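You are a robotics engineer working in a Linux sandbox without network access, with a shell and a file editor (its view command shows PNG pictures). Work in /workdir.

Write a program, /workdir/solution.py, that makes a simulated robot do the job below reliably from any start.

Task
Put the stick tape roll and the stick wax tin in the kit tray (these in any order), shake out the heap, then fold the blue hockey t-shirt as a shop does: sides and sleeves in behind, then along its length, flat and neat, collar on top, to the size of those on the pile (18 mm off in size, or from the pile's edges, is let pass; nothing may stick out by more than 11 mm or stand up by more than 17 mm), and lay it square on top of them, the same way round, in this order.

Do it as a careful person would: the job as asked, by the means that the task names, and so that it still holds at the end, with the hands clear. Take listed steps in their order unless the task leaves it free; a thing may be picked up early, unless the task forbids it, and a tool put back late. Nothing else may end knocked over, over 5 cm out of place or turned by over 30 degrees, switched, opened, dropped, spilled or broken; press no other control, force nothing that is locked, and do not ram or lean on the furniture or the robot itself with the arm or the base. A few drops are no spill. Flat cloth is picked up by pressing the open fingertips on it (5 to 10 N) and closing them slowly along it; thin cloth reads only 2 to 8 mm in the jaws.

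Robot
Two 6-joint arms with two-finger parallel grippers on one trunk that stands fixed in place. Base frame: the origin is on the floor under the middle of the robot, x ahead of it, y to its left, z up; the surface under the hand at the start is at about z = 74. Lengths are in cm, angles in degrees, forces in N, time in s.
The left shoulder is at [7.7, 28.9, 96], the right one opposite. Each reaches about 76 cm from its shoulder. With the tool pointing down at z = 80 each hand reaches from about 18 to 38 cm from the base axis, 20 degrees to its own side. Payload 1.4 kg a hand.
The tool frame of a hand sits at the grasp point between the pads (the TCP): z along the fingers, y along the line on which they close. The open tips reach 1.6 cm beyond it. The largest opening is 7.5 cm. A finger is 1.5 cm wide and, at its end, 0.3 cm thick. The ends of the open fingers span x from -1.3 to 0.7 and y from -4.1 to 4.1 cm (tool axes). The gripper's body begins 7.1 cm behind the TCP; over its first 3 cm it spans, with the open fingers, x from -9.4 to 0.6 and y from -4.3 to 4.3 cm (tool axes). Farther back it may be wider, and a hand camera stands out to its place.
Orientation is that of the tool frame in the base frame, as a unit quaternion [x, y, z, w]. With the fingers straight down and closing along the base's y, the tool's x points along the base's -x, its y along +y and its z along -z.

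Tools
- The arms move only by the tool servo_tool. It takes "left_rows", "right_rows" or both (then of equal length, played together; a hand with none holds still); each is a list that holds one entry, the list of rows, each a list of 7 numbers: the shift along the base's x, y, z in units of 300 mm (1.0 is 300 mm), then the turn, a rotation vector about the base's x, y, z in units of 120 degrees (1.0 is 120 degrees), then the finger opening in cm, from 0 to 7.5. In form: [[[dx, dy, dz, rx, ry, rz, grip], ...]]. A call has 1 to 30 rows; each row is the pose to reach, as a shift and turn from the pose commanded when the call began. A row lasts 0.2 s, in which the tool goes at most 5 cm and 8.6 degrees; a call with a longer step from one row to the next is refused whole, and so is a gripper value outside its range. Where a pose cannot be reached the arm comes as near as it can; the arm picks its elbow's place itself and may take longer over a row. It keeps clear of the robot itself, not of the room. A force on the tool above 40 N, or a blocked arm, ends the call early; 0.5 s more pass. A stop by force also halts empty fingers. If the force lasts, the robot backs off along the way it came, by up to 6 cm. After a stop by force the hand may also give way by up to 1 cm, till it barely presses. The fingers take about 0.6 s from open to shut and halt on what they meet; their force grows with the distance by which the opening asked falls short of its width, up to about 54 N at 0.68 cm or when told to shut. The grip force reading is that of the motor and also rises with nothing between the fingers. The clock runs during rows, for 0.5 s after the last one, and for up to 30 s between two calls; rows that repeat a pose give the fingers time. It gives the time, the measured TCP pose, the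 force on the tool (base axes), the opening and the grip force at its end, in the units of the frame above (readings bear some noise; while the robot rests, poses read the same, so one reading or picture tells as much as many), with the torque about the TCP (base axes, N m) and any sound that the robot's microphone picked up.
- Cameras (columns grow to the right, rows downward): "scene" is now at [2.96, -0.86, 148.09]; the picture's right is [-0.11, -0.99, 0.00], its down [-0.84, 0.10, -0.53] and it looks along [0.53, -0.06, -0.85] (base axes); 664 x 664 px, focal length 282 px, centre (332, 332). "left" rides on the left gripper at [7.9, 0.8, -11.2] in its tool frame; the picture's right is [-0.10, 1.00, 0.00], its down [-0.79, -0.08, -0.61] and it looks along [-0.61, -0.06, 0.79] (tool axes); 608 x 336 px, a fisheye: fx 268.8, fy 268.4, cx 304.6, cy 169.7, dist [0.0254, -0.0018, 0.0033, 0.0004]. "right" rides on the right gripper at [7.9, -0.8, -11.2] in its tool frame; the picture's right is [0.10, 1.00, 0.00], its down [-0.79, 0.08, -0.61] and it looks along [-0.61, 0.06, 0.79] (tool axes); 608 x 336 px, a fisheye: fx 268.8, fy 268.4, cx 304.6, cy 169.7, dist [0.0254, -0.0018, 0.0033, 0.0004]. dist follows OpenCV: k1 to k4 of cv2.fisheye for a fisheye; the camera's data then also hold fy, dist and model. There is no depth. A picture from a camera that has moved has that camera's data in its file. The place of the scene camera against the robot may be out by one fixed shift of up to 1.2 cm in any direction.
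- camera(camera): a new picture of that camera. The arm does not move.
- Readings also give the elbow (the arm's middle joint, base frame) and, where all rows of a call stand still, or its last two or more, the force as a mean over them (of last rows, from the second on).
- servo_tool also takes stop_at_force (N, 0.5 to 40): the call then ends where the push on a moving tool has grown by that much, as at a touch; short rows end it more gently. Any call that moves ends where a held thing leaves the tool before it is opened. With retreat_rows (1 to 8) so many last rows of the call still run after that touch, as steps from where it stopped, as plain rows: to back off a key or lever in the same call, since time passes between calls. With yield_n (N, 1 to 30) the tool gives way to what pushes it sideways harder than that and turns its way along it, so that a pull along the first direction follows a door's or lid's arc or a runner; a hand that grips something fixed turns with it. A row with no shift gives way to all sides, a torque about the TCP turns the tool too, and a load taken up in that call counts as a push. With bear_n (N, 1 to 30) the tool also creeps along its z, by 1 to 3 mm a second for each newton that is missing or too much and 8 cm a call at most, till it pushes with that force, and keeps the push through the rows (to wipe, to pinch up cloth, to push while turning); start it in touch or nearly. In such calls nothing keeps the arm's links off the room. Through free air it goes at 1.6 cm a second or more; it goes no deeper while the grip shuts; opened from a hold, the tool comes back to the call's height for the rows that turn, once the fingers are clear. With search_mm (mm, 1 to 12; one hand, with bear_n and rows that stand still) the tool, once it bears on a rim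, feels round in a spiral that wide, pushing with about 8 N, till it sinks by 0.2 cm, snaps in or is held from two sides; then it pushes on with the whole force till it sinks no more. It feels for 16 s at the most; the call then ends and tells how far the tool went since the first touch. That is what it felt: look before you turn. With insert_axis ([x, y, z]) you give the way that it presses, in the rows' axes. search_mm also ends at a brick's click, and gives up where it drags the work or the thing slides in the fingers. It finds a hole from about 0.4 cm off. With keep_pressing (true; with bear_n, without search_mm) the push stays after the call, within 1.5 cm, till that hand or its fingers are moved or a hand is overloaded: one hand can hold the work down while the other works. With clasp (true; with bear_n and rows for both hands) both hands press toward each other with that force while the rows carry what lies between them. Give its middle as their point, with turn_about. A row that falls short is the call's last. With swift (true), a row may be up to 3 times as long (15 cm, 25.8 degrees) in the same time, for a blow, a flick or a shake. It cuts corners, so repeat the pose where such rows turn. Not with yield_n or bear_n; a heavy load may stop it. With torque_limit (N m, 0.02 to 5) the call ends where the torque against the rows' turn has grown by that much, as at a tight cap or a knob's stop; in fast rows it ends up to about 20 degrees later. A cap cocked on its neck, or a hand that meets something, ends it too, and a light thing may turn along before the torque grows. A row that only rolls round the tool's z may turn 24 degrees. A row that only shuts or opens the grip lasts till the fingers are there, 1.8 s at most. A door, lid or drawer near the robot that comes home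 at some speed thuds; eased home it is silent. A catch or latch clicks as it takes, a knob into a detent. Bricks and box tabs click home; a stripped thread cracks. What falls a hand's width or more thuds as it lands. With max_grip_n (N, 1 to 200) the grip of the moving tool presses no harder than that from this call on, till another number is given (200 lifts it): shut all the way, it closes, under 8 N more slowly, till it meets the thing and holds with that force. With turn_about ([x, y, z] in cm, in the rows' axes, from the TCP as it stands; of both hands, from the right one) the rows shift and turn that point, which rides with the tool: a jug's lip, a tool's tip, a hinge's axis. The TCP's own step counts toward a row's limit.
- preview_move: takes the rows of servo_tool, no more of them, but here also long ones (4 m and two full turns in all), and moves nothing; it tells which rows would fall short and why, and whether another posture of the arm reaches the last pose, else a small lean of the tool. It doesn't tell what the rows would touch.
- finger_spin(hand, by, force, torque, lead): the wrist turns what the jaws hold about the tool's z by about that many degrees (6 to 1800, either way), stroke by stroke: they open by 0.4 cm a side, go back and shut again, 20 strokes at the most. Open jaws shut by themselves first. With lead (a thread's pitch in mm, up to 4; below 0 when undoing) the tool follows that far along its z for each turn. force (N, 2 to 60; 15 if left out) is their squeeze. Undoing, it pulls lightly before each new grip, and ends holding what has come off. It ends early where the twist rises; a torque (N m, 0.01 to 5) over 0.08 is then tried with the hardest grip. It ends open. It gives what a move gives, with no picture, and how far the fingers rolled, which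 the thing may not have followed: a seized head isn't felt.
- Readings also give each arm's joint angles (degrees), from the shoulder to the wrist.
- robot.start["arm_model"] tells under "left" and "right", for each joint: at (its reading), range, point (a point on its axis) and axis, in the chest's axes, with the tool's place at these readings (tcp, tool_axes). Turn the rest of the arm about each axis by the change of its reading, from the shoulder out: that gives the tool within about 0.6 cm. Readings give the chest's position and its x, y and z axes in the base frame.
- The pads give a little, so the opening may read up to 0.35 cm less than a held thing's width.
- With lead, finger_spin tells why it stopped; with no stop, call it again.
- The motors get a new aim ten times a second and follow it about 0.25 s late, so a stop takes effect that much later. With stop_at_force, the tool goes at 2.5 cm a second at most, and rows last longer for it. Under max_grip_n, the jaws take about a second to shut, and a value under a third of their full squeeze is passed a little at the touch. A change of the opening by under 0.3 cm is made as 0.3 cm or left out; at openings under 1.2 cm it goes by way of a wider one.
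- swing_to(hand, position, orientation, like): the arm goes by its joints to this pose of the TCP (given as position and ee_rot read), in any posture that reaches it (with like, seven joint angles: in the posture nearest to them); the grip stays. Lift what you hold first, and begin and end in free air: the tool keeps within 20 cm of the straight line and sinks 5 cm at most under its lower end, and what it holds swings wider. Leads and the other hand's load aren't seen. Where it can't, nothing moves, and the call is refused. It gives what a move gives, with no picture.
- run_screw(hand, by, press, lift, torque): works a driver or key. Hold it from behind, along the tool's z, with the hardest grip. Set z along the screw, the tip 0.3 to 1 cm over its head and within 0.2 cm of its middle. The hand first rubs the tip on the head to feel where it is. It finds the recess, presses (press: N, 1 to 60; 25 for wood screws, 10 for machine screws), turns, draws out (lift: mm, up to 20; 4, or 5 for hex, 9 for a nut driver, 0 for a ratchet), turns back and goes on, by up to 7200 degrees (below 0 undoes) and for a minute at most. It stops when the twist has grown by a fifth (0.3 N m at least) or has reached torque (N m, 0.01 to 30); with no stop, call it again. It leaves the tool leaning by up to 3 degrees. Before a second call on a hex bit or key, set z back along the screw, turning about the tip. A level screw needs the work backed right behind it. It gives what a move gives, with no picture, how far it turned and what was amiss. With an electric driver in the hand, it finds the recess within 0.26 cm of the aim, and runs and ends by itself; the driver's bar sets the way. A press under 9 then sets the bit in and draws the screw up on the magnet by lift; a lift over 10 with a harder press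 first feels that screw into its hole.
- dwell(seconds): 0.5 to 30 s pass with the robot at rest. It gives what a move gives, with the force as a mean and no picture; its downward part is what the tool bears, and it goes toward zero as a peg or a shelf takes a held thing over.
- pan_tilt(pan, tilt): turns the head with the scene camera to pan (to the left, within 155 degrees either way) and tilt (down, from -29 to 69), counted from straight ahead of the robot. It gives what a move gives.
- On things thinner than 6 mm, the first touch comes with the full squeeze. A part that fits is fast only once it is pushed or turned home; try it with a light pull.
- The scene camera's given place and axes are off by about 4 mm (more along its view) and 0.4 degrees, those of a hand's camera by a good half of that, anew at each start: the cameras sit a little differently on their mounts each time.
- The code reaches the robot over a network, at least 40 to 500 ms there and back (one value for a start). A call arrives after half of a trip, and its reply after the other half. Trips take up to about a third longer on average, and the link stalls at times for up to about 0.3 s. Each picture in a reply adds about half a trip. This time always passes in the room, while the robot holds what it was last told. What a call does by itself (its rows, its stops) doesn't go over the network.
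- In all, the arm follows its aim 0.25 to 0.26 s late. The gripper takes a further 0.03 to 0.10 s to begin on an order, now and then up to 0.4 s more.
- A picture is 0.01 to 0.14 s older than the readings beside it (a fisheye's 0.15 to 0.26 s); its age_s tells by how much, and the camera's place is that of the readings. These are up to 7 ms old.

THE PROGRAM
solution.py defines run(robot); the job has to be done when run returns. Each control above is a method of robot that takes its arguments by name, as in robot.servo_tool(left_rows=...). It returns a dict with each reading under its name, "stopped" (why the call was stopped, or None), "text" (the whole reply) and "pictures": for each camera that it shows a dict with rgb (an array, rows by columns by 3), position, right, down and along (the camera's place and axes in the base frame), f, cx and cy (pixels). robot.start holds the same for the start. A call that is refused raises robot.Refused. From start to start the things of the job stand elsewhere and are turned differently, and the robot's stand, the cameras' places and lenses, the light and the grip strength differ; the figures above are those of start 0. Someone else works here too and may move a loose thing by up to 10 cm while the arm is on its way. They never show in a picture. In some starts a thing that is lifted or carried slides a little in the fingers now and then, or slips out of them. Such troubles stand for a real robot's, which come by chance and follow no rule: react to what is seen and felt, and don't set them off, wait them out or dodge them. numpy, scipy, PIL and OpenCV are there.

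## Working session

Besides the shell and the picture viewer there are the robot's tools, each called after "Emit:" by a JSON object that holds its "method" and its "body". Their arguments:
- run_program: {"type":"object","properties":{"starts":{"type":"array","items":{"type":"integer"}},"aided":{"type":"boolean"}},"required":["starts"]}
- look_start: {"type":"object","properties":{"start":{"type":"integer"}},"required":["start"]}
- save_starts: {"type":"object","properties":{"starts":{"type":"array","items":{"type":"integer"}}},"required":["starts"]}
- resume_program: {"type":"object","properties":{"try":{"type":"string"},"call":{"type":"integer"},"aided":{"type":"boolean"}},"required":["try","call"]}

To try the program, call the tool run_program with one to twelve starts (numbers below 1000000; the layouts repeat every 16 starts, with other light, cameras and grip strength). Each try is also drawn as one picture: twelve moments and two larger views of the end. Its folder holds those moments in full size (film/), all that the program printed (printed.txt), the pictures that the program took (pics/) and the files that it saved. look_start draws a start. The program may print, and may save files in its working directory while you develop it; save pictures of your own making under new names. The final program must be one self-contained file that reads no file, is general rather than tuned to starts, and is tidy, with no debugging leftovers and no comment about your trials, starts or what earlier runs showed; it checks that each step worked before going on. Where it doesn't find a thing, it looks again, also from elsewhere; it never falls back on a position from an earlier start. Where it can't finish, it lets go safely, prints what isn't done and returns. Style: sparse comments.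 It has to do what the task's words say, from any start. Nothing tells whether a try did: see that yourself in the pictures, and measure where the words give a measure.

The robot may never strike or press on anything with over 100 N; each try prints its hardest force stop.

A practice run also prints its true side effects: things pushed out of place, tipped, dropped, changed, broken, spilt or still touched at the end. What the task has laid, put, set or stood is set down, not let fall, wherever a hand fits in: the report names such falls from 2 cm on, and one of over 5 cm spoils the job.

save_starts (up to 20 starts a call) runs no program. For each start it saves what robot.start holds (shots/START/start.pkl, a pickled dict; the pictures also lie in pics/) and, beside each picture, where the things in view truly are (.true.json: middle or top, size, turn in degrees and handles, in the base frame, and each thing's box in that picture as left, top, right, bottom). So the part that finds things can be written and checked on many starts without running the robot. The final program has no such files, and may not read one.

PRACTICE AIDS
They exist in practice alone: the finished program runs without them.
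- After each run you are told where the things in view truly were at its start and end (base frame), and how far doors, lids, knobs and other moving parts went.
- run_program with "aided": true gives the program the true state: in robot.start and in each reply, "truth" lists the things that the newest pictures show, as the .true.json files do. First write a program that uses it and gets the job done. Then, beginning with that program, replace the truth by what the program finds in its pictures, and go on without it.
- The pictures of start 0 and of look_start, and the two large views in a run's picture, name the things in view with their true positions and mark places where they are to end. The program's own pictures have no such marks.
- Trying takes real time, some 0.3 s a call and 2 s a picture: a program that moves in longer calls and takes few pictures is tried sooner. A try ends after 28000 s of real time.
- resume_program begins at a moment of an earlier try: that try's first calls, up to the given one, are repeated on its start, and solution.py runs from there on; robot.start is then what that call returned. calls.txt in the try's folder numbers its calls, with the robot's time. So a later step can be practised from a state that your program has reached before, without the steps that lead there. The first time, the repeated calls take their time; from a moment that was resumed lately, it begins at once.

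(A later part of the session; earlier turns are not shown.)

```bash
cd /workdir; for s in 2 11 1 12; do echo "=== $s"; cut -c1-230 runs/011_start$s/log.txt; done | head -330
```

```text
=== 2
edge 19.25 {'opening': 2.6, 'tilt': {-1: 0, 1: 35}, 'low': True, 'r': 12, 'lift': 5}
things [46.2 19.6] {'tape roll': array([29.7, 27.3]), 'wax tin': array([28. , 18.4])}
tape roll left [29.7 27.3] [4. 0.] take [ 0.  0. -1.] put [ 0.  0. -1.]
gripped  t=15.0 real=22 left tip [30.4 26.8 74.5] cmd [30.4 27.1 74.4] F [-1.4, 0.3, 2.6] w 5.6 gf 30.6 
  tray [46.2 19.6] [48.1 18.3]
put      t=20.5 real=33 left tip [51.1 16.8 75.5] cmd [51.4 16.9 75.3] F [-0.1, -0.2, 0.7] w 5.6 gf 30.5 
things [46.2 19.5] {'tape roll': array([51.1, 18.2]), 'wax tin': array([28. , 18.4])}
wax tin left [28.  18.4] [-4.  0.] take [ 0.  0. -1.] put [ 0.  0. -1.]
gripped  t=37.0 real=57 left tip [28.5 17.3 74.4] cmd [28.7 17.4 74.5] F [1.8, -1.5, 1.7] w 4.85 gf 31.0 
  tray [46.2 19.5] [46.9 18.3]
put      t=42.0 real=67 left tip [42.3 19.9 75.4] cmd [42.6 19.9 75.2] F [0.0, -0.1, 1.2] w 4.85 gf 31.6 
things [46.2 19.5] {'tape roll': array([51.1, 18.2]), 'wax tin': array([42.3, 21.1])}
left out []
  PTS flat t=47 hR(22.8,-36.6,74.2) hL(22.8,-0.1,74.2) sL(61.4,9.1,74.3) sR(61.5,-45.7,74.3) nk(71.2,-18.3,74.2) top 74.7
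flat [ 22.6 -17.8] 0.0 0.23514149
  outline right at [ 55.7 -41.1] was [0. 0.] now [ 0.6 -1.5] misfit 0.13 pitch 6.0 yaw -28.0
touch    t=54.0 real=97 right tip [ 56.1 -42.5  74.1] cmd [ 56.1 -42.6  74.1] F [0.9, -0.5, 6.8] w 2.62 gf 0.0 
    off aim [-0.1  0.1 -0.6]
closed   t=56.2 real=118 right tip [ 56.5 -42.4  74.2] cmd [ 56.5 -42.4  74.2] F [-2.0, 2.1, 5.3] w 0.28 gf 52.7 
  arrive {'right': array([0.6, 1.2, 0.1])}
  PTS sleeve t=62 hR(26.0,-31.3,74.7) hL(23.0,-2.1,74.2) sL(61.8,8.3,74.2) sR(64.4,-16.0,75.6) nk(70.8,-19.3,74.2) top 77.2
  outline right at [55.7  5.6] was [ 0.6 -1.5] now [ 1.1 -0.1] misfit 0.16 pitch 29.0 yaw 28.0
   ! None [('right hand out of reach, approached as far as the arm can', 'row 1 (row 1: the arm is stretched; short by 0.6 cm and 0.0 degrees)')]
   ! None [('right hand out of reach, approached as far as the arm can', 'row 2 (row 2: the arm is stretched; short by 0.0 cm and 0.0 degrees)')]
   ! None [('right hand out of reach, approached as far as the arm can', 'row 2 (row 2: the arm is stretched; short by 0.0 cm and 0.0 degrees)')]
   ! None [('right hand out of reach, approached as far as the arm can', 'row 2 (row 2: the arm is stretched; short by 0.0 cm and 0.0 degrees)')]
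touch    t=68.7 real=221 right tip [56.6  5.1 75.2] cmd [56.6  5.1 75.2] F [-1.3, 0.5, 2.9] w 2.48 gf 0.0 
    off aim [ 0.1 -0.3  0.5]
   ! None [('right hand out of reach, approached as far as the arm can', 'row 2 (row 2: the arm is stretched; short by 0.0 cm and 0.0 degrees)')]
closed   t=70.1 real=233 right tip [56.8  5.2 75.2] cmd [56.8  5.2 75.2] F [-1.0, -0.6, 4.4] w 1.43 gf 0.1 
  arrive {'right': array([-0.3, -0.2,  0.4])}
  PTS sleeve t=76 hR(25.9,-30.7,74.7) hL(26.0,-7.2,75.3) sL(64.3,-21.2,75.4) sR(64.2,-15.7,75.6) nk(70.6,-18.7,74.2) top 77.2
upper [ 25.5 -17.4] -1.27 hem 2.7 [[20.  19.5 19.8 20.3 21.3 21.8 22.3 22.8 23.3]]
  hem corner 1 [ 1.3 12.7] [ 0.5 -0.9] half 10.2
  outline right at [27.9 -6.2] was [ 1.1 -0.1] now [0.8 1.1] misfit 0.06 pitch 0.0 yaw 30.14
touch    t=86.3 real=377 right tip [28.9 -5.1 74.5] cmd [29.  -5.1 74.5] F [0.1, 0.0, 7.8] w 2.5 gf 0.1 
    off aim [ 0.3 -0.  -0.2]
closed   t=89.1 real=411 right tip [29.  -5.3 74.4] cmd [29.  -5.2 74.4] F [1.7, 1.3, 9.9] w 0.17 gf 53.1 
  arrive {'right': array([-0.2, -0.5,  0.6])}
  hem corner -1 [  1.3 -13.8] [0.6 0.8] half 10.2
  outline right at [ 27.5 -29.9] was [0.8 1.1] now [ 0.8 -1.3] misfit 0.08 pitch 0.0 yaw -34.73
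touch    t=100.3 real=492 right tip [ 28.6 -31.2  74.3] cmd [ 28.7 -31.2  74.3] F [-1.1, -0.6, 8.6] w 2.45 gf 0.0 
    off aim [ 0.4 -0.  -0.4]
closed   t=106.9 real=546 right tip [ 28.7 -31.1  74.3] cmd [ 28.8 -31.2  74.3] F [0.4, 0.0, 7.2] w 0.35 gf 8.4 
  arrive {'right': array([-0. ,  0.6,  0. ])}
  PTS strip t=115 hR(24.5,-21.0,74.9) hL(24.7,-12.1,75.2) sL(63.1,-21.6,75.2) sR(63.8,-15.9,75.1) nk(70.6,-18.7,74.2) top 77.4
STRIP [ 24.4 -17.4] -1.21 45.47 [[ -8.8  -8.9  -9.8  -9.7 -10.1 -10.3 -10.5 -11.1 -11.5]
 [  9.    9.3   9.2   9.5  10.1  10.2  10.8  11.1  11.5]]
place [ 14. -10.] 8
touch    t=123.7 real=640 right tip [ 44.3 -19.2  74.4] cmd [ 44.3 -19.1  74.4] F [-0.5, 0.4, 7.0] w 7.5 gf 0.1 
    off aim [ 0.1 -0.1 -0.3]
slid     t=126.3 real=662 right tip [34.7 -9.6 74.4] cmd [34.7 -9.5 74.4] F [3.6, 0.3, 5.9] w 7.5 gf 0.1 
    wanted [33.7 -8.7 74.4]
  PTS slid t=133 hR(17.2,-16.7,75.3) hL(16.6,-7.4,75.2) sL(53.6,-14.4,75.1) sR(55.0,-8.8,75.2) nk(61.4,-12.6,74.2) top 77.7
STRIP [15.5 -9.2] -2.51 [[-10.3  -9.9  -8.5  -8.3  -8.9  -9.7 -10.8 -11.6 -12.2]
 [  8.2   8.4   9.6  10.5  10.7  10.6  10.7  10.6  10.8]]
  outline left at [59.3 -1.3] was [0. 0.] now [ 2.9 -1.6] misfit 0.36 pitch 37.0 yaw -2.51
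  outline right at [ 56.1 -22.2] was [ 0.8 -1.3] now [ 1.3 -1.1] misfit 0.09 pitch 6.0 yaw -2.51
   ! None [('left hand out of reach, approached as far as the arm can', 'row 1 (row 1: the arm is stretched; short by 1.2 cm and 0.0 degrees)')]
   ! None [('left hand out of reach, approached as far as the arm can', 'row 4 (row 4: the arm is stretched; short by 0.0 cm and 0.0 degrees)')]
   ! None [('left hand out of reach, approached as far as the arm can', 'row 2 (row 2: the arm is stretched; short by 0.0 cm and 0.0 degrees)')]
   ! None [('left hand out of reach, approached as far as the arm can', 'row 2 (row 2: the arm is stretched; short by 0.0 cm and 0.0 degrees)')]
touch    t=142.5 real=733 left tip [61.7 -2.5 75.7] cmd [61.7 -2.5 75.7] F [-0.5, -0.4, 3.7] w 3.05 gf 0.1 
    off aim [-0.2  0.4  1. ]
touch    t=142.5 real=733 right tip [ 57.1 -23.4  74.3] cmd [ 57.1 -23.4  74.3] F [-1.8, 0.1, 4.3] w 3.08 gf 0.1 
    off aim [-0.3 -0.1 -0.4]
   ! None [('left hand out of reach, approached as far as the arm can', 'row 2 (row 2: the arm is stretched; short by 0.0 cm and 0.0 degrees)')]
closed   t=143.9 real=745 left tip [61.9 -2.5 75.7] cmd [61.9 -2.5 75.7] F [-1.2, 0.6, 4.6] w 1.85 gf 0.1 
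closed   t=143.9 real=745 right tip [ 57.1 -23.2  74.2] cmd [ 57.1 -23.2  74.2] F [1.8, 0.0, 9.9] w 1.88 gf 0.2 
  PTS ahead t=146 hR(22.1,-14.7,74.7) hL(21.2,-5.1,75.3) sL(58.8,-14.6,78.8) sR(60.7,-10.4,78.8) nk(65.2,-12.4,82.5) top 84.4
HEM [ 21.  -10.4] -2.43 [[ -9.8  -9.9  -9.9 -10.  -10.2 -10.4 -10.5 -10.5 -10.4]
 [  9.5   9.8  10.2  10.3  10.3  10.4  10.3  10.3  10.4]]
  PTS over t=149 hR(20.6,-14.2,74.7) hL(20.1,-3.7,75.9) sL(27.0,-13.1,74.6) sR(25.6,-9.6,75.6) nk(29.8,-11.0,78.6) top 80.8
sights {'left': None, 'right': array([-2.6, -8.9])} {'left': array([ 4.8, 10.5]), 'right': array([  3.9, -11. ])}
  arrive {'left': array([ 0.6, -0.4, -0.2]), 'right': array([ 0. , -0.2,  0. ])}
  PTS packet t=159 hR(17.6,-13.7,74.5) hL(17.6,-3.5,75.8) sL(23.6,-12.7,74.5) sR(22.0,-9.1,74.9) nk(24.2,-10.2,76.5) top 79.1
PACKET [ 38.3 -12.1] 173.64 20.22 [[-11.7 -11.7 -11.7 -11.5 -11.6 -11.6 -11.6 -11.6 -11.6]
 [ 11.8  11.7  11.6  11.6  11.5  11.6  11.5  11.8  11.4]] pile [ 43.6 -65.4] 17.23
  outline right at [37.9 -1.8] was [ 1.3 -1.1] now [1.1 1. ] misfit 0.09 pitch 0.0 yaw 43.42
touch    t=167.8 real=894 right tip [39.2 -0.8 74.1] cmd [39.2 -0.8 74.1] F [0.8, 2.2, 11.5] w 5.47 gf 0.1 
    off aim [ 0.2 -0.  -0.9]
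closed   t=171.2 real=921 right tip [39.3 -0.8 74.2] cmd [39.3 -0.8 74.2] F [2.0, 1.9, 7.3] w 0.33 gf 53.2 
  PTS tow t=174 hR(31.2,-5.4,74.6) hL(39.5,1.1,75.9) sL(35.7,-9.4,74.5) sR(37.6,-5.9,74.8) nk(37.9,-7.8,76.6) top 79.6
tow      t=173.7 real=949 right tip [ 54.4 -13.7  75.5] cmd [ 54.3 -13.6  75.8] F [1.8, 0.4, -0.7] w 0.33 gf 52.6 
  PTS tow t=176 hR(43.1,-8.8,74.6) hL(53.7,-9.9,75.9) sL(43.7,-14.8,74.5) sR(47.5,-13.7,74.8) nk(46.4,-15.1,76.7) top 79.8
tow      t=176.1 real=979 right tip [ 53.9 -31.3  75.2] cmd [ 54.6 -31.2  75.8] F [4.0, -0.7, -1.3] w 0.28 gf 53.0 
  PTS tow t=178 hR(49.1,-23.2,74.6) hL(57.4,-29.7,75.9) sL(46.4,-28.6,74.5) sR(50.1,-29.7,74.8) nk(48.5,-30.3,76.6) top 82.3
tow      t=178.4 real=1003 right tip [ 46.4 -47.   79.1] cmd [ 46.4 -47.   79.1] F [-2.4, 1.0, 0.1] w 0.25 gf 53.4 
  PTS tow t=181 hR(50.2,-41.1,74.6) hL(58.0,-48.6,75.5) sL(47.2,-46.4,74.5) sR(50.8,-47.7,75.0) nk(52.8,-45.3,77.2) top 83.2
tow      t=181.1 real=1030 right tip [ 45.8 -65.4  80.5] cmd [ 46.6 -66.3  80.8] F [0.4, 0.7, -1.4] w 0.28 gf 53.5 
  PTS tow t=184 hR(50.6,-53.3,78.3) hL(55.8,-62.7,79.0) sL(46.0,-57.5,78.8) sR(48.9,-59.7,79.0) nk(54.5,-55.8,78.1) top 82.9
tow      t=183.7 real=1066 right tip [ 37.7 -76.3  80.6] cmd [ 37.9 -77.2  80.8] F [1.8, -1.8, -0.2] w 0.25 gf 52.5 
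  PTS end t=189 hR(50.6,-53.3,78.2) hL(55.8,-62.8,79.0) sL(46.0,-57.4,78.8) sR(48.9,-59.6,79.0) nk(54.5,-55.8,78.0) top 81.7
END [-10.    4.1] 11.14 22.52 [[-13.1 -13.1 -13.3 -13.  -13.1 -13.  -13.1 -13.1 -13.1]
 [ 13.2  13.2  13.1  12.8  12.9  13.   13.1  13.2  13.4]]
=== 11
edge 23.75 {'opening': 3.4, 'tilt': {-1: 0, 1: 35}, 'low': False, 'r': 12, 'lift': 7.5}
things [56.7 17.4] {'tape roll': array([37.2, 20.3]), 'wax tin': array([30.4,  7.6])}
tape roll left [37.2 20.3] [4. 0.] take [ 0.3 -0.1 -0.9] put [ 0.3 -0.1 -0.9]
gripped  t=16.8 real=25 left tip [36.5 20.7 74.7] cmd [36.3 20.7 74.7] F [0.1, 0.4, 1.3] w 5.51 gf 32.8 
  tray [56.7 17.4] [60.7 16.2]
put      t=22.9 real=35 left tip [66.  14.6 77.4] cmd [63.9 15.1 75.1] F [-4.1, 0.4, 16.8] w 5.49 gf 31.4 
things [59.4 16.4] {'tape roll': array([65.8, 15.4]), 'wax tin': array([30.4,  7.6])}
wax tin left [30.4  7.6] [-4.  0.] take [ 0.1 -0.1 -1. ] put [ 0.2 -0.  -1. ]
gripped  t=42.8 real=66 left tip [29.6  8.3 74.8] cmd [29.4  8.2 74.7] F [0.9, 0.1, 0.4] w 4.77 gf 27.6 
   ! stopped in row 7 (left hand): the held thing left the tool; the commanded pose is now the measured one []
TROUBLE an arm did not get there
things [59.5 16.5] {'tape roll': array([65.8, 15.3]), 'wax tin': array([39.4,  6.4])}
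wax tin left [39.4  6.4] [-4.  0.] take [ 0.1 -0.1 -1. ] put [ 0.2 -0.  -1. ]
gripped  t=64.4 real=102 left tip [38.6  7.2 74.7] cmd [38.8  7.2 74.7] F [-2.2, 0.4, 0.8] w 4.84 gf 27.5 
   ! stopped in row 5 (left hand): the held thing left the tool; the commanded pose is now the measured one []
TROUBLE an arm did not get there
things [59.4 16.4] {'tape roll': array([65.8, 15.3]), 'wax tin': array([42.5,  4.5])}
wax tin left [42.5  4.5] [-4.  0.] take [ 0.1 -0.1 -1. ] put [ 0.2 -0.  -1. ]
gripped  t=83.1 real=130 left tip [41.6  5.4 74.7] cmd [41.8  5.3 74.6] F [0.0, -1.3, 1.5] w 4.86 gf 27.8 
  tray [59.4 16.4] [58.3 16.8]
put      t=88.8 real=143 left tip [54.  18.1 75.6] cmd [54.3 18.1 75.3] F [-0.3, 0.3, 0.7] w 4.84 gf 31.8 
things [59.3 16.3] {'tape roll': array([65.8, 15.3]), 'wax tin': array([55.4, 17.8])}
left out []
  PTS flat t=95 hR(24.6,-39.3,74.2) hL(25.7,-2.8,74.3) sL(64.6,5.2,74.3) sR(62.9,-49.7,74.3) nk(73.5,-22.5,74.2) top 74.7
flat [ 25.3 -21.2] -1.75 0.24124035
  outline right at [ 57.9 -45.2] was [0. 0.] now [-1.1  0.3] misfit 0.1 pitch 18.0 yaw -29.75
touch    t=102.8 real=190 right tip [ 57.5 -45.2  74.1] cmd [ 57.5 -45.2  74.1] F [-4.7, 2.4, 6.9] w 3.37 gf 0.0 
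    off aim [ 0.8 -0.3 -0.6]
closed   t=104.7 real=213 right tip [ 57.6 -45.4  74.2] cmd [ 57.6 -45.4  74.2] F [1.7, -0.8, 9.6] w 0.23 gf 55.5 
  arrive {'right': array([0.7, 0.8, 1. ])}
  PTS sleeve t=111 hR(26.9,-27.7,74.6) hL(26.2,-3.3,74.2) sL(64.9,4.1,74.1) sR(67.1,-21.2,75.2) nk(73.2,-23.4,74.2) top 77.7
  outline right at [59.3  0.7] was [-1.1  0.3] now [-0. -1.] misfit 0.09 pitch 33.0 yaw 26.25
touch    t=117.0 real=325 right tip [60.4  0.  74.4] cmd [60.4  0.  74.4] F [-4.6, -2.3, 5.4] w 3.42 gf 0.1 
    off aim [ 1.4  0.4 -0.3]
closed   t=124.2 real=410 right tip [61.   0.4 74.3] cmd [61.   0.4 74.3] F [-3.8, -1.8, 7.6] w 0.41 gf 7.5 
  arrive {'right': array([0.6, 0.2, 0.9])}
  PTS sleeve t=130 hR(27.7,-25.9,74.6) hL(35.4,-5.7,74.3) sL(66.2,-22.7,78.0) sR(67.7,-21.5,74.5) nk(74.0,-22.7,74.2) top 78.5
upper [ 27.1 -21.5] -2.49 hem 0.52 [[16.5 17.3 17.5 17.5 18.  18.8 19.3 19.8 19.8]]
  hem corner 1 [ 7.5 15.3] [ 0.1 -1. ] half 8.81
  outline right at [35.5 -8.2] was [-0. -1.] now [-0.2 -0.1] misfit 0.06 pitch 0.0 yaw 6.85
touch    t=142.1 real=518 right tip [35.5 -8.  74.2] cmd [35.5 -8.  74.2] F [0.4, 0.3, 11.0] w 3.38 gf 0.2 
    off aim [ 0.2  0.3 -0.5]
closed   t=144.4 real=541 right tip [35.5 -8.1 74.2] cmd [35.5 -8.1 74.2] F [-0.7, -1.0, 7.7] w 0.25 gf 56.1 
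   ! None [('right hand out of reach, approached as far as the arm can', "row 6 (row 6: the arm would meet the robot's body; short by 1.9 cm and 4.0 degrees)")]
Traceback (most recent call last):
  File "solution.py", line 1163, in run
    tow(A, fold_length(A, fold_sides(A, F, mask)))
                          ~~~~~~~~~~^^^^^^^^^^^^
  File "solution.py", line 985, in fold_sides
    fold_hem_corner(A, F, mask, s, min(half, HALF) - 0.2)
    ~~~~~~~~~~~~~~~^^^^^^^^^^^^^^^^^^^^^^^^^^^^^^^^^^^^^^
  File "solution.py", line 958, in fold_hem_corner
    turn_over(A, 'right', F(1.3, s * (2 * half - 18.25 + 1.7)) + A.offset['right'], 5.0, F.yaw, OPT['tilt'][s])
    ~~~~~~~~~^^^^^^^^^^^^^^^^^^^^^^^^^^^^^^^^^^^^^^^^^^^^^^^^^^^^^^^^^^^^^^^^^^^^^^^^^^^^^^^^^^^^^^^^^^^^^^^^^^
  File "solution.py", line 926, in turn_over
    carry(A, {hand: (way + [aim - 0.5 * unit(across)], R)}, 3.0)
    ~~~~~^^^^^^^^^^^^^^^^^^^^^^^^^^^^^^^^^^^^^^^^^^^^^^^^^^^^^^^
  File "solution.py", line 878, in carry
    raise Trouble('the move with the cloth was cut short')
<run_path>.Trouble: the move with the cloth was cut short

  PTS fail t=147 hR(27.3,-26.3,74.6) hL(29.6,-18.3,76.4) sL(65.6,-22.8,77.9) sR(67.5,-21.4,74.9) nk(73.9,-22.7,74.2) top 78.0
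=== 1
edge 24.0 {'opening': 2.6, 'tilt': {-1: 35, 1: 0}, 'low': False, 'r': 6, 'lift': 5}
things [61.8 11.3] {'tape roll': array([41.4, 17. ]), 'wax tin': array([40.3,  4.6])}
tape roll left [41.4 17. ] [4. 0.] take [ 0.5 -0.2 -0.8] put [ 0.6 -0.2 -0.8]
   ! stopped in row 5 (left hand): the force on the tool passed its limit at 40 N (the readings are from after the stop); the commanded pose is now the measured one []
gripped  t=18.2 real=25 left tip [41.5 15.4 75. ] cmd [41.5 15.4 75. ] F [0.4, 0.4, 0.4] w 5.58 gf 28.2 
  tray [61.8 11.3] [61.3  9.1]
put      t=24.7 real=36 left tip [64.5 10.8 75.6] cmd [65.3 10.9 75.5] F [0.1, -0.3, 0.2] w 5.58 gf 28.3 
things [61.6 11.3] {'tape roll': array([64.6, 12.1]), 'wax tin': array([40.3,  4.6])}
wax tin left [40.3  4.6] [-4.5  0. ] take [ 0.3 -0.2 -0.9] put [ 0.3 -0.1 -0.9]
gripped  t=46.3 real=68 left tip [39.6  2.6 74.6] cmd [40.2  2.7 74.5] F [-1.8, 2.3, 4.8] w 4.85 gf 28.0 
  tray [61.6 11.3] [61.7  9.2]
put      t=52.6 real=82 left tip [56.8  7.5 75. ] cmd [57.9  7.5 75. ] F [3.4, -1.0, 3.6] w 4.85 gf 27.8 
things [61.5 10.9] {'tape roll': array([64.4, 11.7]), 'wax tin': array([57.1,  8.8])}
left out []
  PTS flat t=59 hR(26.3,-47.3,74.2) hL(26.5,-10.8,74.3) sL(65.2,-1.9,74.3) sR(64.9,-56.7,74.3) nk(74.8,-29.4,74.2) top 74.7
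flat [ 27.1 -28.6] 0.0 0.24419488
  outline right at [ 60.1 -51.9] was [0. 0.] now [-1.2 -0.4] misfit 0.09 pitch 24.0 yaw -28.0
touch    t=68.0 real=121 right tip [ 60.  -52.8  74.1] cmd [ 60.  -52.8  74.1] F [-5.9, 3.1, 4.9] w 2.64 gf 0.0 
    off aim [ 1.2 -0.5 -0.6]
closed   t=74.6 real=192 right tip [ 60.2 -52.9  74.1] cmd [ 60.1 -52.9  74.1] F [-1.3, 0.9, 7.5] w 0.41 gf 6.6 
  arrive {'right': array([0.7, 0.1, 0.8])}
  PTS sleeve t=81 hR(28.0,-32.8,74.7) hL(27.1,-11.7,74.2) sL(65.4,-2.7,74.1) sR(68.3,-28.6,76.5) nk(74.8,-29.9,74.2) top 76.9
  outline right at [60.1 -5.2] was [-1.2 -0.4] now [-1.1 -1.9] misfit 0.11 pitch 29.0 yaw 28.0
touch    t=87.6 real=287 right tip [59.9 -6.7 74. ] cmd [59.9 -6.6 74. ] F [-4.7, -2.0, 5.4] w 2.52 gf 0.1 
    off aim [ 1.1  0.6 -0.7]
closed   t=90.0 real=329 right tip [60.6 -6.5 74. ] cmd [60.6 -6.5 74. ] F [-5.6, -2.1, 6.0] w 0.19 gf 59.0 
  arrive {'right': array([ 0.8, -0.7,  0.6])}
  PTS sleeve t=97 hR(28.3,-32.0,74.7) hL(29.4,-22.1,75.6) sL(68.7,-30.9,76.1) sR(68.9,-29.3,75.8) nk(74.8,-29.5,74.2) top 77.6
upper [ 28.8 -28.3] -0.99 hem 1.14 [[17.8 18.  17.8 18.3 19.  19.7 20.3 20.5 20.8]]
  hem corner 1 [0.1 6.8] [ 0.7 -0.7] half 9.3
  hem corner -1 [ 0.6 -8.7] [0.7 0.7] half 9.3
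  PTS strip t=102 hR(28.3,-32.0,74.7) hL(29.4,-22.1,75.6) sL(68.7,-30.9,76.1) sR(68.9,-29.3,75.8) nk(74.8,-29.5,74.2) top 77.6
STRIP [ 28.7 -29.1] 0.45 46.32 [[ -8.2  -8.7  -8.8  -8.6  -8.6  -8.9  -9.2 -10.  -10.5]
 [  8.    8.3   8.7   8.9   9.2   9.1   9.3   9.8  10. ]]
place [  7. -21.] 8
touch    t=112.4 real=465 right tip [ 46.8 -30.8  74.1] cmd [ 46.9 -30.8  74.1] F [-0.7, 1.1, 7.2] w 7.5 gf 0.1 
    off aim [ 0.2  0.  -0.6]
slid     t=116.8 real=528 right tip [ 25.2 -20.8  74. ] cmd [ 25.2 -20.7  74. ] F [1.0, 0.7, 0.1] w 7.5 gf 0.0 
    wanted [ 25.  -20.2  74.1]
  PTS slid t=124 hR(20.7,-20.0,59.5) hL(23.0,-16.4,61.1) sL(47.3,-26.1,76.2) sR(47.7,-24.5,75.8) nk(54.2,-25.9,74.2) top 77.6
STRIP [  9.1 -16.8] -10.96 [[ -9.3  -9.2  -9.3  -9.2  -9.4  -9.7 -10.1 -10.1 -10.2]
 [  9.1   9.    9.3   9.5   9.6   9.9   9.9  10.1  10. ]]
  outline left at [ 54.4 -16.4] was [0. 0.] now [ 0.1 -3.3] misfit 0.43 pitch 43.0 yaw -40.96
  outline right at [ 50.4 -34.2] was [-1.1 -1.9] now [-0.6 -0.3] misfit 0.07 pitch 0.0 yaw -10.96
   ! None [('left hand out of reach, approached as far as the arm can', 'row 1 (row 1: the arm is stretched; short by 2.5 cm and 0.0 degrees)')]
   ! None [('left hand out of reach, approached as far as the arm can', 'row 2 (row 2: the arm is stretched; short by 0.0 cm and 0.0 degrees)')]
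   ! None [('left hand out of reach, approached as far as the arm can', 'row 1 (row 1: the arm is stretched; short by 0.0 cm and 0.0 degrees)')]
   ! None [('left hand out of reach, approached as far as the arm can', 'row 1 (row 1: the arm is stretched; short by 0.0 cm and 0.0 degrees)')]
touch    t=136.0 real=630 left tip [ 54.1 -17.3  76.2] cmd [ 54.1 -17.3  76.2] F [0.4, 0.5, 0.8] w 3.15 gf 0.1 
    off aim [-0.   2.2  1.5]
touch    t=136.0 real=630 right tip [ 49.7 -34.4  75.1] cmd [ 49.7 -34.4  75.1] F [-0.1, 0.0, 1.5] w 3.11 gf 0.1 
    off aim [0.  0.  0.4]
   ! None [('left hand out of reach, approached as far as the arm can', 'row 2 (row 2: the arm is stretched; short by 0.0 cm and 0.0 degrees)')]
closed   t=142.2 real=679 left tip [ 54.2 -17.4  76.1] cmd [ 54.2 -17.4  76.1] F [-1.2, 0.6, 1.2] w 1.96 gf 0.1 
closed   t=142.2 real=679 right tip [ 49.6 -34.4  74.2] cmd [ 49.6 -34.4  74.2] F [-0.6, 0.0, 8.3] w 1.8 gf 0.0 
   ! None [('left hand out of reach, approached as far as the arm can', 'row 10 (row 10: the arm is stretched; short by 2.1 cm and 1.0 degrees)')]
Traceback (most recent call last):
  File "solution.py", line 1163, in run
    tow(A, fold_length(A, fold_sides(A, F, mask)))
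           ~~~~~~~~~~~^^^^^^^^^^^^^^^^^^^^^^^^^^^
  File "solution.py", line 1048, in fold_length
    carry(A, {h: ([F(a + 0.5 * ahead, b, 5), F(a + ahead - 3, b, 11)], tool(yaws[h])) for h, (a, b) in held.items()}, 2.5)
    ~~~~~^^^^^^^^^^^^^^^^^^^^^^^^^^^^^^^^^^^^^^^^^^^^^^^^^^^^^^^^^^^^^^^^^^^^^^^^^^^^^^^^^^^^^^^^^^^^^^^^^^^^^^^^^^^^^^^^^
  File "solution.py", line 878, in carry
    raise Trouble('the move with the cloth was cut short')
<run_path>.Trouble: the move with the cloth was cut short

  PTS fail t=145 hR(21.0,-29.9,73.6) hL(21.4,-26.8,73.2) sL(60.1,-30.7,79.2) sR(60.3,-29.6,77.8) nk(66.7,-29.5,79.2) top 85.5
=== 12
edge 23.0 {'opening': 3.4, 'tilt': {-1: 35, 1: 0}, 'low': True, 'r': 6, 'lift': 7.5}
things [48.7 12.5] {'tape roll': array([33.3, 25.3]), 'wax tin': array([34.2, 11.7])}
tape roll left [33.3 25.3] [4. 0.] take [ 0.1 -0.  -1. ] put [ 0.1 -0.  -1. ]
gripped  t=13.4 real=21 left tip [33.9 25.  74.7] cmd [33.6 24.8 74.4] F [-0.2, -0.7, 0.5] w 5.47 gf 30.5 
  tray [48.7 12.5] [49.2 12.1]
put      t=19.0 real=31 left tip [52.5 12.5 75.4] cmd [52.4 12.2 75.1] F [0.2, 0.8, 0.5] w 5.47 gf 30.0 
things [48.6 12.5] {'tape roll': array([52.2, 12.9]), 'wax tin': array([34.2, 11.6])}
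wax tin left [34.2 11.6] [-4.  0.] take [ 0.  0. -1.] put [ 0.  0. -1.]
gripped  t=34.8 real=50 left tip [34.5 11.  74.6] cmd [34.1 10.8 74.5] F [-1.4, 0.9, 1.3] w 4.75 gf 31.0 
  tray [48.6 12.5] [49.  11.9]
put      t=40.0 real=60 left tip [44.7 12.  75.3] cmd [44.4 11.7 75. ] F [-0.6, -0.1, 1.1] w 4.75 gf 30.6 
things [48.7 12.5] {'tape roll': array([52.2, 13. ]), 'wax tin': array([44.5, 12.4])}
left out []
  PTS flat t=46 hR(25.5,-34.7,74.2) hL(27.0,1.7,74.3) sL(66.0,9.3,74.3) sR(63.8,-45.5,74.3) nk(74.6,-18.5,74.2) top 74.7
flat [ 25.9 -16.4] -2.5 0.19754218
touch    t=55.2 real=94 right tip [ 45.1 -17.2  74.4] cmd [ 45.1 -17.3  74.4] F [-2.5, 1.3, 5.9] w 7.49 gf 0.0 
    off aim [ 0.4  0.  -0.3]
slid     t=56.7 real=107 right tip [ 45.7 -22.9  74.3] cmd [ 45.7 -22.9  74.3] F [0.4, 2.5, 6.8] w 7.49 gf 0.0 
    wanted [ 45.1 -23.3  74.4]
  PTS slid t=63 hR(26.1,-36.4,74.2) hL(29.9,-1.7,74.2) sL(62.1,6.2,74.2) sR(64.4,-46.5,74.1) nk(74.4,-19.4,74.2) top 76.6
flat [ 25.6 -19.9] 0.0 1.0529649
  outline right at [ 58.9 -42.9] was [0. 0.] now [ 0.9 -0.8] misfit 0.14 pitch 18.0 yaw -28.0
touch    t=69.7 real=158 right tip [ 60.5 -43.8  74.6] cmd [ 60.5 -43.8  74.6] F [-5.5, 1.5, 7.3] w 3.34 gf 0.0 
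    off aim [ 0.8 -0.2 -0.1]
closed   t=73.0 real=202 right tip [ 60.9 -43.7  74.7] cmd [ 60.9 -43.7  74.7] F [2.6, 0.3, 9.5] w 0.3 gf 52.2 
  arrive {'right': array([0.9, 0.4, 0.6])}
  PTS sleeve t=79 hR(28.4,-29.4,75.0) hL(29.7,-1.9,74.2) sL(62.1,6.3,74.1) sR(66.9,-20.0,77.9) nk(74.5,-19.8,74.2) top 78.0
  outline right at [58.9  3.1] was [ 0.9 -0.8] now [0.8 1.6] misfit 0.3 pitch 33.0 yaw 28.0
   ! None [('right hand out of reach, approached as far as the arm can', 'row 1 (row 1: the arm is stretched; short by 0.8 cm and 0.0 degrees)')]
   ! None [('right hand out of reach, approached as far as the arm can', 'row 4 (row 4: the arm is stretched; short by 0.0 cm and 0.0 degrees)')]
   ! None [('right hand out of reach, approached as far as the arm can', 'row 2 (row 2: the arm is stretched; short by 0.0 cm and 0.0 degrees)')]
   ! None [('right hand out of reach, approached as far as the arm can', 'row 2 (row 2: the arm is stretched; short by 0.0 cm and 0.0 degrees)')]
touch    t=86.1 real=327 right tip [59.4  4.  75. ] cmd [59.4  4.  75. ] F [-0.1, 1.4, -0.2] w 3.38 gf 0.0 
    off aim [-0.1 -0.6  0.3]
   ! None [('right hand out of reach, approached as far as the arm can', 'row 2 (row 2: the arm is stretched; short by 0.0 cm and 0.0 degrees)')]
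closed   t=88.0 real=343 right tip [59.4  3.9 74.7] cmd [59.4  3.9 74.7] F [0.6, -0.2, -1.0] w 2.17 gf 0.0 
  arrive {'right': array([-0.6, -0.8, -0.7])}
  PTS sleeve t=94 hR(28.4,-29.5,74.9) hL(29.7,-1.9,74.2) sL(65.1,-17.8,76.0) sR(66.6,-18.6,77.3) nk(74.1,-18.8,74.2) top 77.3
upper [ 27.7 -17.2] -3.47 hem 1.68 [[23.5 22.5 21.8 22.3 22.8 23.3 23.8 24.  23.8]]
  hem corner 1 [ 0.9 15. ] [ 0.6 -0.8] half 10.2
  outline right at [30.5 -3.6] was [0.8 1.6] now [0.5 1.5] misfit 0.06 pitch 0.0 yaw 35.41
touch    t=104.8 real=452 right tip [31.2 -1.9 74.1] cmd [31.2 -1.9 74.1] F [-0.6, -0.1, 7.6] w 3.38 gf 0.2 
    off aim [ 0.2  0.2 -0.6]
closed   t=106.7 real=473 right tip [31.3 -2.4 74.2] cmd [31.3 -2.3 74.2] F [-0.8, -0.8, 6.8] w 0.27 gf 52.0 
  arrive {'right': array([ 0.6, -0.5,  0.3])}
  hem corner -1 [  1.1 -13. ] [0.6 0.8] half 10.2
  outline right at [ 29.  -28.9] was [0.5 1.5] now [1. 0.] misfit 0.1 pitch 0.0 yaw -36.63
touch    t=117.4 real=566 right tip [ 30.4 -28.9  74.5] cmd [ 30.5 -28.9  74.5] F [-0.8, 0.6, 5.5] w 3.38 gf 0.0 
    off aim [ 0.4 -0.  -0.2]
closed   t=119.9 real=598 right tip [ 30.5 -28.7  74.4] cmd [ 30.6 -28.8  74.4] F [-0.4, 0.4, 5.7] w 0.42 gf 51.9 
  arrive {'right': array([-0.3,  0.5,  0.3])}
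  PTS strip t=129 hR(28.4,-21.8,75.1) hL(27.3,-9.2,75.4) sL(64.4,-17.6,75.6) sR(65.4,-18.8,77.1) nk(73.4,-19.6,74.2) top 78.0
STRIP [ 26.4 -16.8] -3.94 46.49 [[ -8.6  -8.6  -9.  -10.4 -10.4 -10.8 -11.2 -11.7 -12.4]
 [  7.7   8.8   9.6  10.1  11.   11.2  11.3  11.6  11.7]]
place [ 11. -15.] 8
touch    t=138.2 real=688 right tip [ 46.4 -18.1  74.3] cmd [ 46.4 -18.   74.3] F [-1.0, 1.7, 6.4] w 7.49 gf 0.1 
    off aim [ 0.1  0.  -0.4]
slid     t=141.3 real=713 right tip [ 31.8 -12.9  74.3] cmd [ 31.8 -12.8  74.2] F [2.7, -0.6, 6.8] w 7.49 gf 0.0 
    wanted [ 30.9 -12.3  74.3]
  PTS slid t=148 hR(20.9,-20.5,68.8) hL(22.5,-4.0,63.6) sL(50.6,-11.5,75.5) sR(51.6,-12.4,76.8) nk(60.2,-12.1,74.2) top 76.8
STRIP [ 13.4 -16.3] 4.2 [[-11.8 -11.5 -11.5 -11.5 -11.5 -11.7 -11.9 -12.2 -12.1]
 [ 11.3  11.3  11.8  11.9  11.9  11.9  11.9  11.9  11.9]]
  outline left at [55.5 -2.6] was [0. 0.] now [ 1.6 -0.4] misfit 0.15 pitch 29.0 yaw 4.2
  outline right at [ 57.8 -23.8] was [1. 0.] now [1.5 0.3] misfit 0.11 pitch 12.0 yaw 4.2
touch    t=156.8 real=769 left tip [57.2 -3.2 74.8] cmd [57.2 -3.2 74.8] F [-1.9, -0.6, 9.1] w 3.84 gf 0.1 
    off aim [ 0.3 -0.2  0.1]
touch    t=156.8 real=769 right tip [ 59.1 -23.5  74.5] cmd [ 59.1 -23.6  74.5] F [-4.9, -0.2, 4.6] w 3.91 gf 0.1 
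    off aim [-0.1  0.  -0.2]
closed   t=162.9 real=838 left tip [57.8 -3.7 74.8] cmd [57.8 -3.7 74.7] F [-2.2, 0.5, 6.7] w 0.3 gf 52.4 
closed   t=162.9 real=838 right tip [ 59.3 -23.1  74.5] cmd [ 59.3 -23.2  74.5] F [-4.7, 0.2, 5.5] w 0.42 gf 52.4 
  PTS ahead t=165 hR(27.1,-18.3,74.5) hL(23.5,0.2,74.3) sL(61.1,-9.7,79.1) sR(62.3,-11.5,80.1) nk(68.6,-11.0,83.2) top 84.0
HEM [ 23.2 -11.8] -4.04 [[ -9.6 -12.5 -12.4 -12.3 -12.2 -12.1 -12.  -11.9 -11.8]
 [ 11.7  11.8  11.9  12.   11.8  11.9  12.   11.9  12. ]]
  PTS over t=169 hR(27.0,-18.3,74.5) hL(23.1,0.2,74.2) sL(31.0,-12.1,74.5) sR(26.3,-11.5,75.4) nk(32.2,-11.6,77.9) top 81.7
sights {'left': None, 'right': array([  0.8, -11.8])} {'left': array([5.3, 9.1]), 'right': array([ 4.9, -9.9])}
  arrive {'left': array([ 0.4, -0.2,  0.2]), 'right': array([-0.1, -0.2, -0.2])}
  PTS packet t=180 hR(26.0,-18.0,74.5) hL(21.9,-0.1,73.0) sL(28.8,-11.6,74.5) sR(24.3,-11.0,74.5) nk(27.6,-10.3,76.3) top 78.9
PACKET [ 42.5 -10.9] 182.52 21.16 [[-13.  -13.1 -12.9 -12.7 -13.1 -12.9 -12.7 -12.3 -12.2]
 [ 13.   13.   12.9  12.8  12.9  12.9  12.6  12.5  12.4]] pile [ 47.2 -62.3] 22.48
  outline right at [40.5  0.5] was [1.5 0.3] now [0.6 1.5] misfit 0.09 pitch 0.0 yaw 54.18
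touch    t=189.8 real=1020 right tip [41.2  1.8 74.6] cmd [41.2  1.7 74.6] F [0.7, -0.9, 6.7] w 5.47 gf 0.1 
    off aim [ 0.1 -0.2 -0.4]
closed   t=198.4 real=1115 right tip [40.9  1.7 74.2] cmd [40.9  1.7 74.2] F [1.3, 2.2, 8.2] w 0.42 gf 20.0 
  PTS tow t=201 hR(29.9,-13.3,74.5) hL(41.2,2.1,74.1) sL(36.6,-11.1,74.5) sR(34.1,-7.4,74.5) nk(36.7,-9.2,76.3) top 79.0
tow      t=200.9 real=1140 right tip [ 54.2 -11.8  75.2] cmd [ 54.  -11.8  75.8] F [2.5, 0.3, -1.3] w 0.42 gf 18.1 
  PTS tow t=204 hR(35.2,-13.0,74.5) hL(54.2,-11.1,74.1) sL(41.2,-16.4,74.5) sR(42.4,-12.1,74.5) nk(42.7,-15.2,76.4) top 79.0
tow      t=203.8 real=1173 right tip [ 51.  -30.2  75.2] cmd [ 50.9 -30.3  75.8] F [4.0, 0.0, -1.3] w 0.38 gf 18.2 
  PTS tow t=206 hR(42.2,-26.2,74.5) hL(59.2,-34.7,74.1) sL(45.5,-32.2,74.5) sR(48.7,-29.2,74.5) nk(47.5,-32.0,76.5) top 85.1
tow      t=206.5 real=1202 right tip [ 47.9 -47.7  82.7] cmd [ 47.9 -47.7  82.7] F [-3.4, 0.8, 0.0] w 0.38 gf 17.4 
  PTS tow t=209 hR(45.7,-41.2,74.5) hL(60.2,-51.3,74.1) sL(48.6,-47.2,76.2) sR(51.9,-44.4,75.7) nk(56.9,-40.1,74.2) top 84.2
tow      t=209.3 real=1228 right tip [ 50.1 -65.1  82.9] cmd [ 51.1 -65.8  83.3] F [2.9, -3.0, -0.4] w 0.38 gf 16.8 
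  PTS tow t=212 hR(48.9,-49.9,78.1) hL(59.7,-65.6,78.3) sL(48.8,-57.0,78.6) sR(53.1,-55.7,78.7) nk(58.9,-53.8,76.0) top 84.8
tow      t=211.9 real=1252 right tip [ 42.3 -75.3  83.5] cmd [ 42.8 -75.4  83.3] F [-1.9, 3.0, -0.2] w 0.38 gf 16.6 
  PTS end t=218 hR(48.9,-50.1,78.2) hL(59.6,-65.8,78.3) sL(48.7,-57.2,78.6) sR(53.0,-55.8,78.7) nk(59.0,-53.9,76.2) top 81.9
END [-10.8   3.4] 5.51 23.03 [[-14.1 -13.7 -13.5 -13.7 -13.9 -13.9 -13.7 -14.1 -13.4]
 [ 13.5  13.8  13.8  13.9  14.1  13.9  14.   13.5  13.5]]
```

View /workdir/runs/011_start2/film.png

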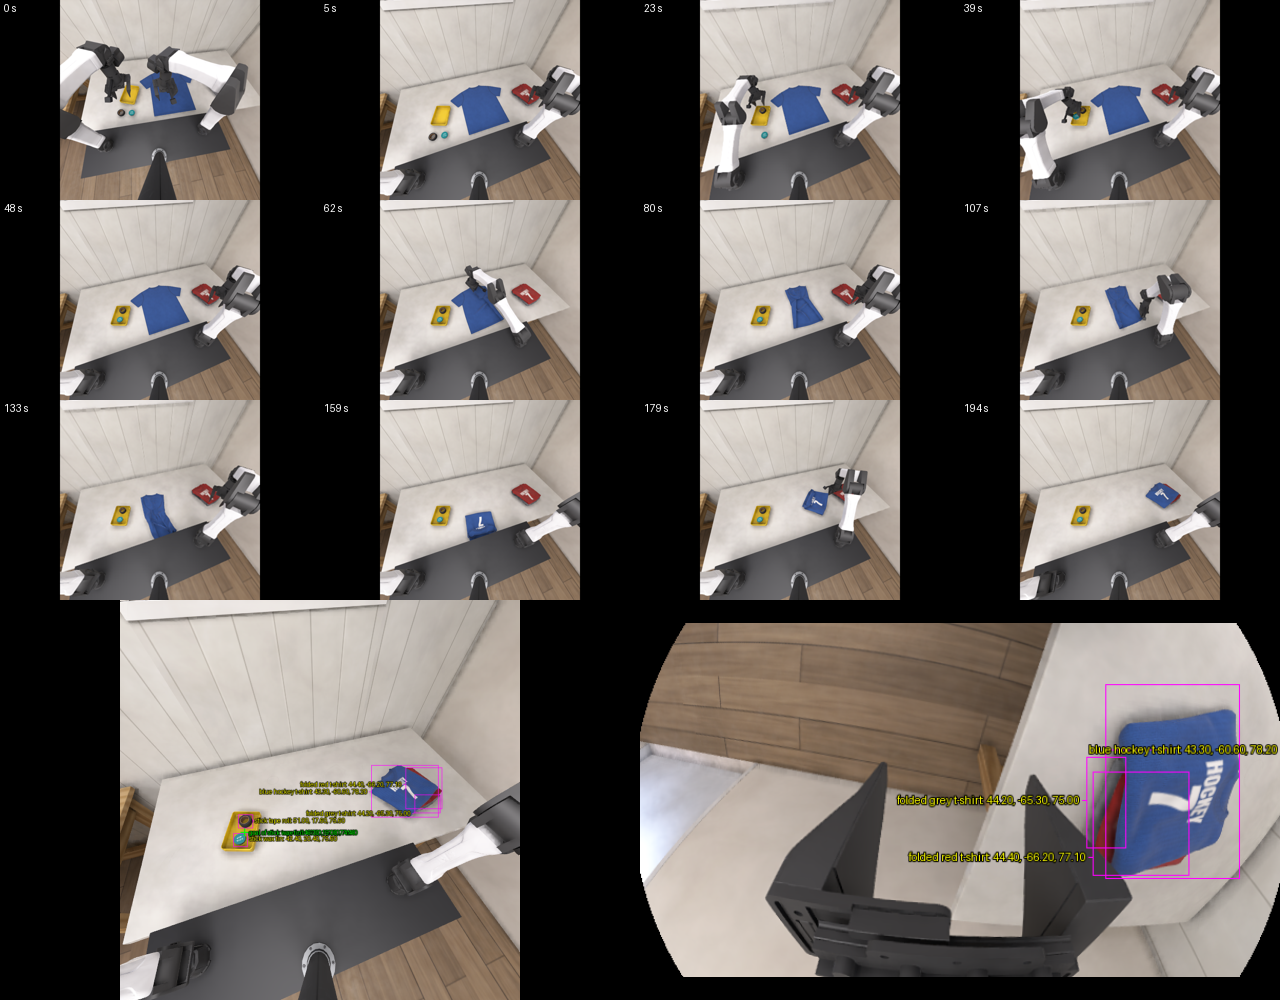

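```bash
cd /workdir; cat dev/show.py dev/util.py dev/all.py dev/lg.sh dev/mk.sh; ls runs/011_start2/pics | wc -l; ls runs/011_start2/pics | grep png | tr '\n' ' '; cat runs/011_start2/calls.txt | cut -c1-150 | head -20
```

```text
import sys
exec(open('/workdir/dev/all.py').read())
from util import *
import os
cols=int(sys.argv[1]); ims=[];labs=[]
box=eval(os.environ.get('BOX','(15,85,-65,15)')); res=float(os.environ.get('RES',0.25)); skip=int(os.environ.get('SKIP',1)); only=os.environ.get('ONLY','')
w=int((box[3]-box[2])/res)
for d in sys.argv[2:]:
    fs=[f for f in sorted(glob.glob(d+'/pics/*.png')) if '/000_' not in f and only in f.split('/')[-1]][skip:] if os.path.isdir(d) else [d]
    if 'PICK' in os.environ: fs=[fs[i] for i in eval(os.environ['PICK']) if -len(fs)<=i<len(fs)]
    for f in fs:
        p=load(f)
        if 'scene' in f and 'RAW' in os.environ:
            x0,y0,x1,y1=eval(os.environ['RAW']); im=cv2.resize(p['rgb'][y0:y1,x0:x1],(w,w*(y1-y0)//(x1-x0)),interpolation=cv2.INTER_CUBIC)
        else:
            im=plan_view(p,z=float(os.environ.get('Z',74.3)),box=box,res=res) if 'scene' in f else cv2.resize(p['rgb'],(w,w*336//608),interpolation=cv2.INTER_AREA)
        ims.append(im); labs.append(f.split('start')[-1].split('/')[0]+' '+f.split('/')[-1][:-4])
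    while os.path.isdir(d) and len(ims)%cols and 'FLOW' not in os.environ: ims.append(np.zeros((2,2,3),np.uint8)); labs.append('')
sheet(ims,cols,'/workdir/v/a.png',labs)
import json, glob, sys, numpy as np, cv2
from PIL import Image
def load(path):
    d=json.load(open(path.replace('.png','.json')))
    d={k:(np.array(v) if isinstance(v,list) else v) for k,v in d.items()}
    d['rgb']=np.array(Image.open(path).convert('RGB'))
    return d
def sheet(ims, cols, path, labels=None, scale=1):
    h=max(i.shape[0] for i in ims); w=max(i.shape[1] for i in ims)
    rows=(len(ims)+cols-1)//cols
    W=np.zeros((rows*h,cols*w,3),np.uint8)
    for k,i in enumerate(ims):
        i=np.ascontiguousarray(i).copy()
        if i.ndim==2: i=np.dstack([i]*3)
        if labels: cv2.putText(i,str(labels[k]),(4,16),0,0.55,(255,0,255),2)
        W[k//cols*h:k//cols*h+i.shape[0],k%cols*w:k%cols*w+i.shape[1]]=i
    if scale!=1: W=cv2.resize(W,None,fx=scale,fy=scale,interpolation=cv2.INTER_AREA if scale<1 else cv2.INTER_CUBIC)
    Image.fromarray(W).save(path)
import os,sys
sys.path.insert(0,'/workdir/dev')
from util import *
__name__='lib'
for _f in os.environ.get('MODS','lib vis dbg').split():
    exec(compile(open(f'/workdir/dev/{_f}.py').read(),_f+'.py','exec'))
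def hand_pose(pic,side):
    """tool pose from the camera's"""
    s=1 if side=='left' else -1
    C=np.array([[-0.10*s,1,0],[-0.79,-0.08*s,-0.61],[-0.61,-0.06*s,0.79]]).T
    U,_,V=np.linalg.svd(C); C=U@V
    R=np.stack([pic['right'],pic['down'],pic['along']],1)@C.T
    return pic['position']-R@np.array([7.9,0.8*s,-11.2]),R
def truth0(i):
    return {t['name']:t for t in json.load(open(f'/workdir/shots/{i%16}/pics/000_scene.true.json'))['things']}
def plan_view(pic, z=TABLE, box=(10, 100, -105, 55), res=0.2):
    xs = np.arange(box[1], box[0], -res); ys = np.arange(box[3], box[2], -res)
    P = np.stack(np.broadcast_arrays(xs[:, None], ys[None, :], np.float64(z)), -1)
    V=View.__new__(View); V.pic=pic
    uv = V.pixel(P).astype(np.float32)
    return cv2.remap(pic['rgb'], uv[..., 0], uv[..., 1], cv2.INTER_CUBIC)
np.set_printoptions(precision=1,suppress=True,linewidth=180)
PARK={h:(xyz(base_of(h)+28*dirv(80*s),96),tool(80*s)) for h,s in SIDE.items()}
def parked(i): return load(sorted(glob.glob(f'/workdir/runs/00[45]_start{i%16}/pics/*scene.png'))[-1])
#!/bin/bash
# dev/lg.sh RUN pattern starts...
r=$1; pat=$2; shift; shift
for s in "$@"; do echo "== $s $(grep real= /workdir/runs/${r}_start$s/log.txt | tail -1 | grep -oE 't=[0-9.]+ real=[0-9]+')"; grep -E "$pat" /workdir/runs/${r}_start$s/log.txt | sed -E 's/pos \[.*\] cmd.*F/F/; s/ +/ /g; s/([0-9]\.[0-9]{2})[0-9]+/\1/g; s/out of reach, approached as far as the arm can//' | cut -c1-${W:-140}; done
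#!/bin/bash
cd /workdir/dev; cat lib.py vis.py things.py moves.py fold.py dbg.py "$@" > ../solution.py; python3 -c "import ast;ast.parse(open('../solution.py').read())"
112
000_left.png 000_right.png 000_scene.png 003_scene.png 004_scene.png 005_scene.png 006_scene.png 007_scene.png 010_left.png 014_left.png 020_left.png 026_scene.png 027_scene.png 028_scene.png 029_scene.png 032_left.png 036_left.png 042_left.png 048_scene.png 049_scene.png 050_scene.png 051_scene.png 053_right.png 062_right.png 063_scene.png 065_right.png 076_right.png 077_scene.png 079_scene.png 081_right.png 090_right.png 093_right.png 101_right.png 104_scene.png 106_right.png 114_scene.png 116_left.png 117_right.png 125_scene.png 127_left.png 128_right.png 129_scene.png 132_left.png 133_right.png 135_left.png 136_right.png 140_scene.png 142_right.png 148_scene.png 150_scene.png 152_scene.png 154_scene.png 156_scene.png 158_right.png 161_scene.png 163_right.png 1 3.0 s servo_tool
2 4.2 s pan_tilt
3 4.3 s camera
4 4.6 s camera
5 4.9 s camera
6 5.1 s camera
7 5.3 s camera
8 8.2 s servo_tool
9 9.3 s dwell
10 9.4 s camera
11 10.5 s servo_tool
12 11.6 s dwell
13 11.7 s camera
14 13.4 s servo_tool
15 15.0 s servo_tool
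16 17.2 s servo_tool
17 18.3 s dwell
18 18.4 s camera
19 20.5 s servo_tool
20 21.5 s servo_tool
```

```bash
cd /workdir; SKIP=8 ONLY=scene RES=0.25 BOX="(12,82,-85,15)" python3 dev/show.py 4 runs/011_start2; cp v/a.png v/a2.png; python3 -c "
from PIL import Image; print(Image.open('/workdir/v/a.png').size)"
```

```text
(1600, 1400)
```

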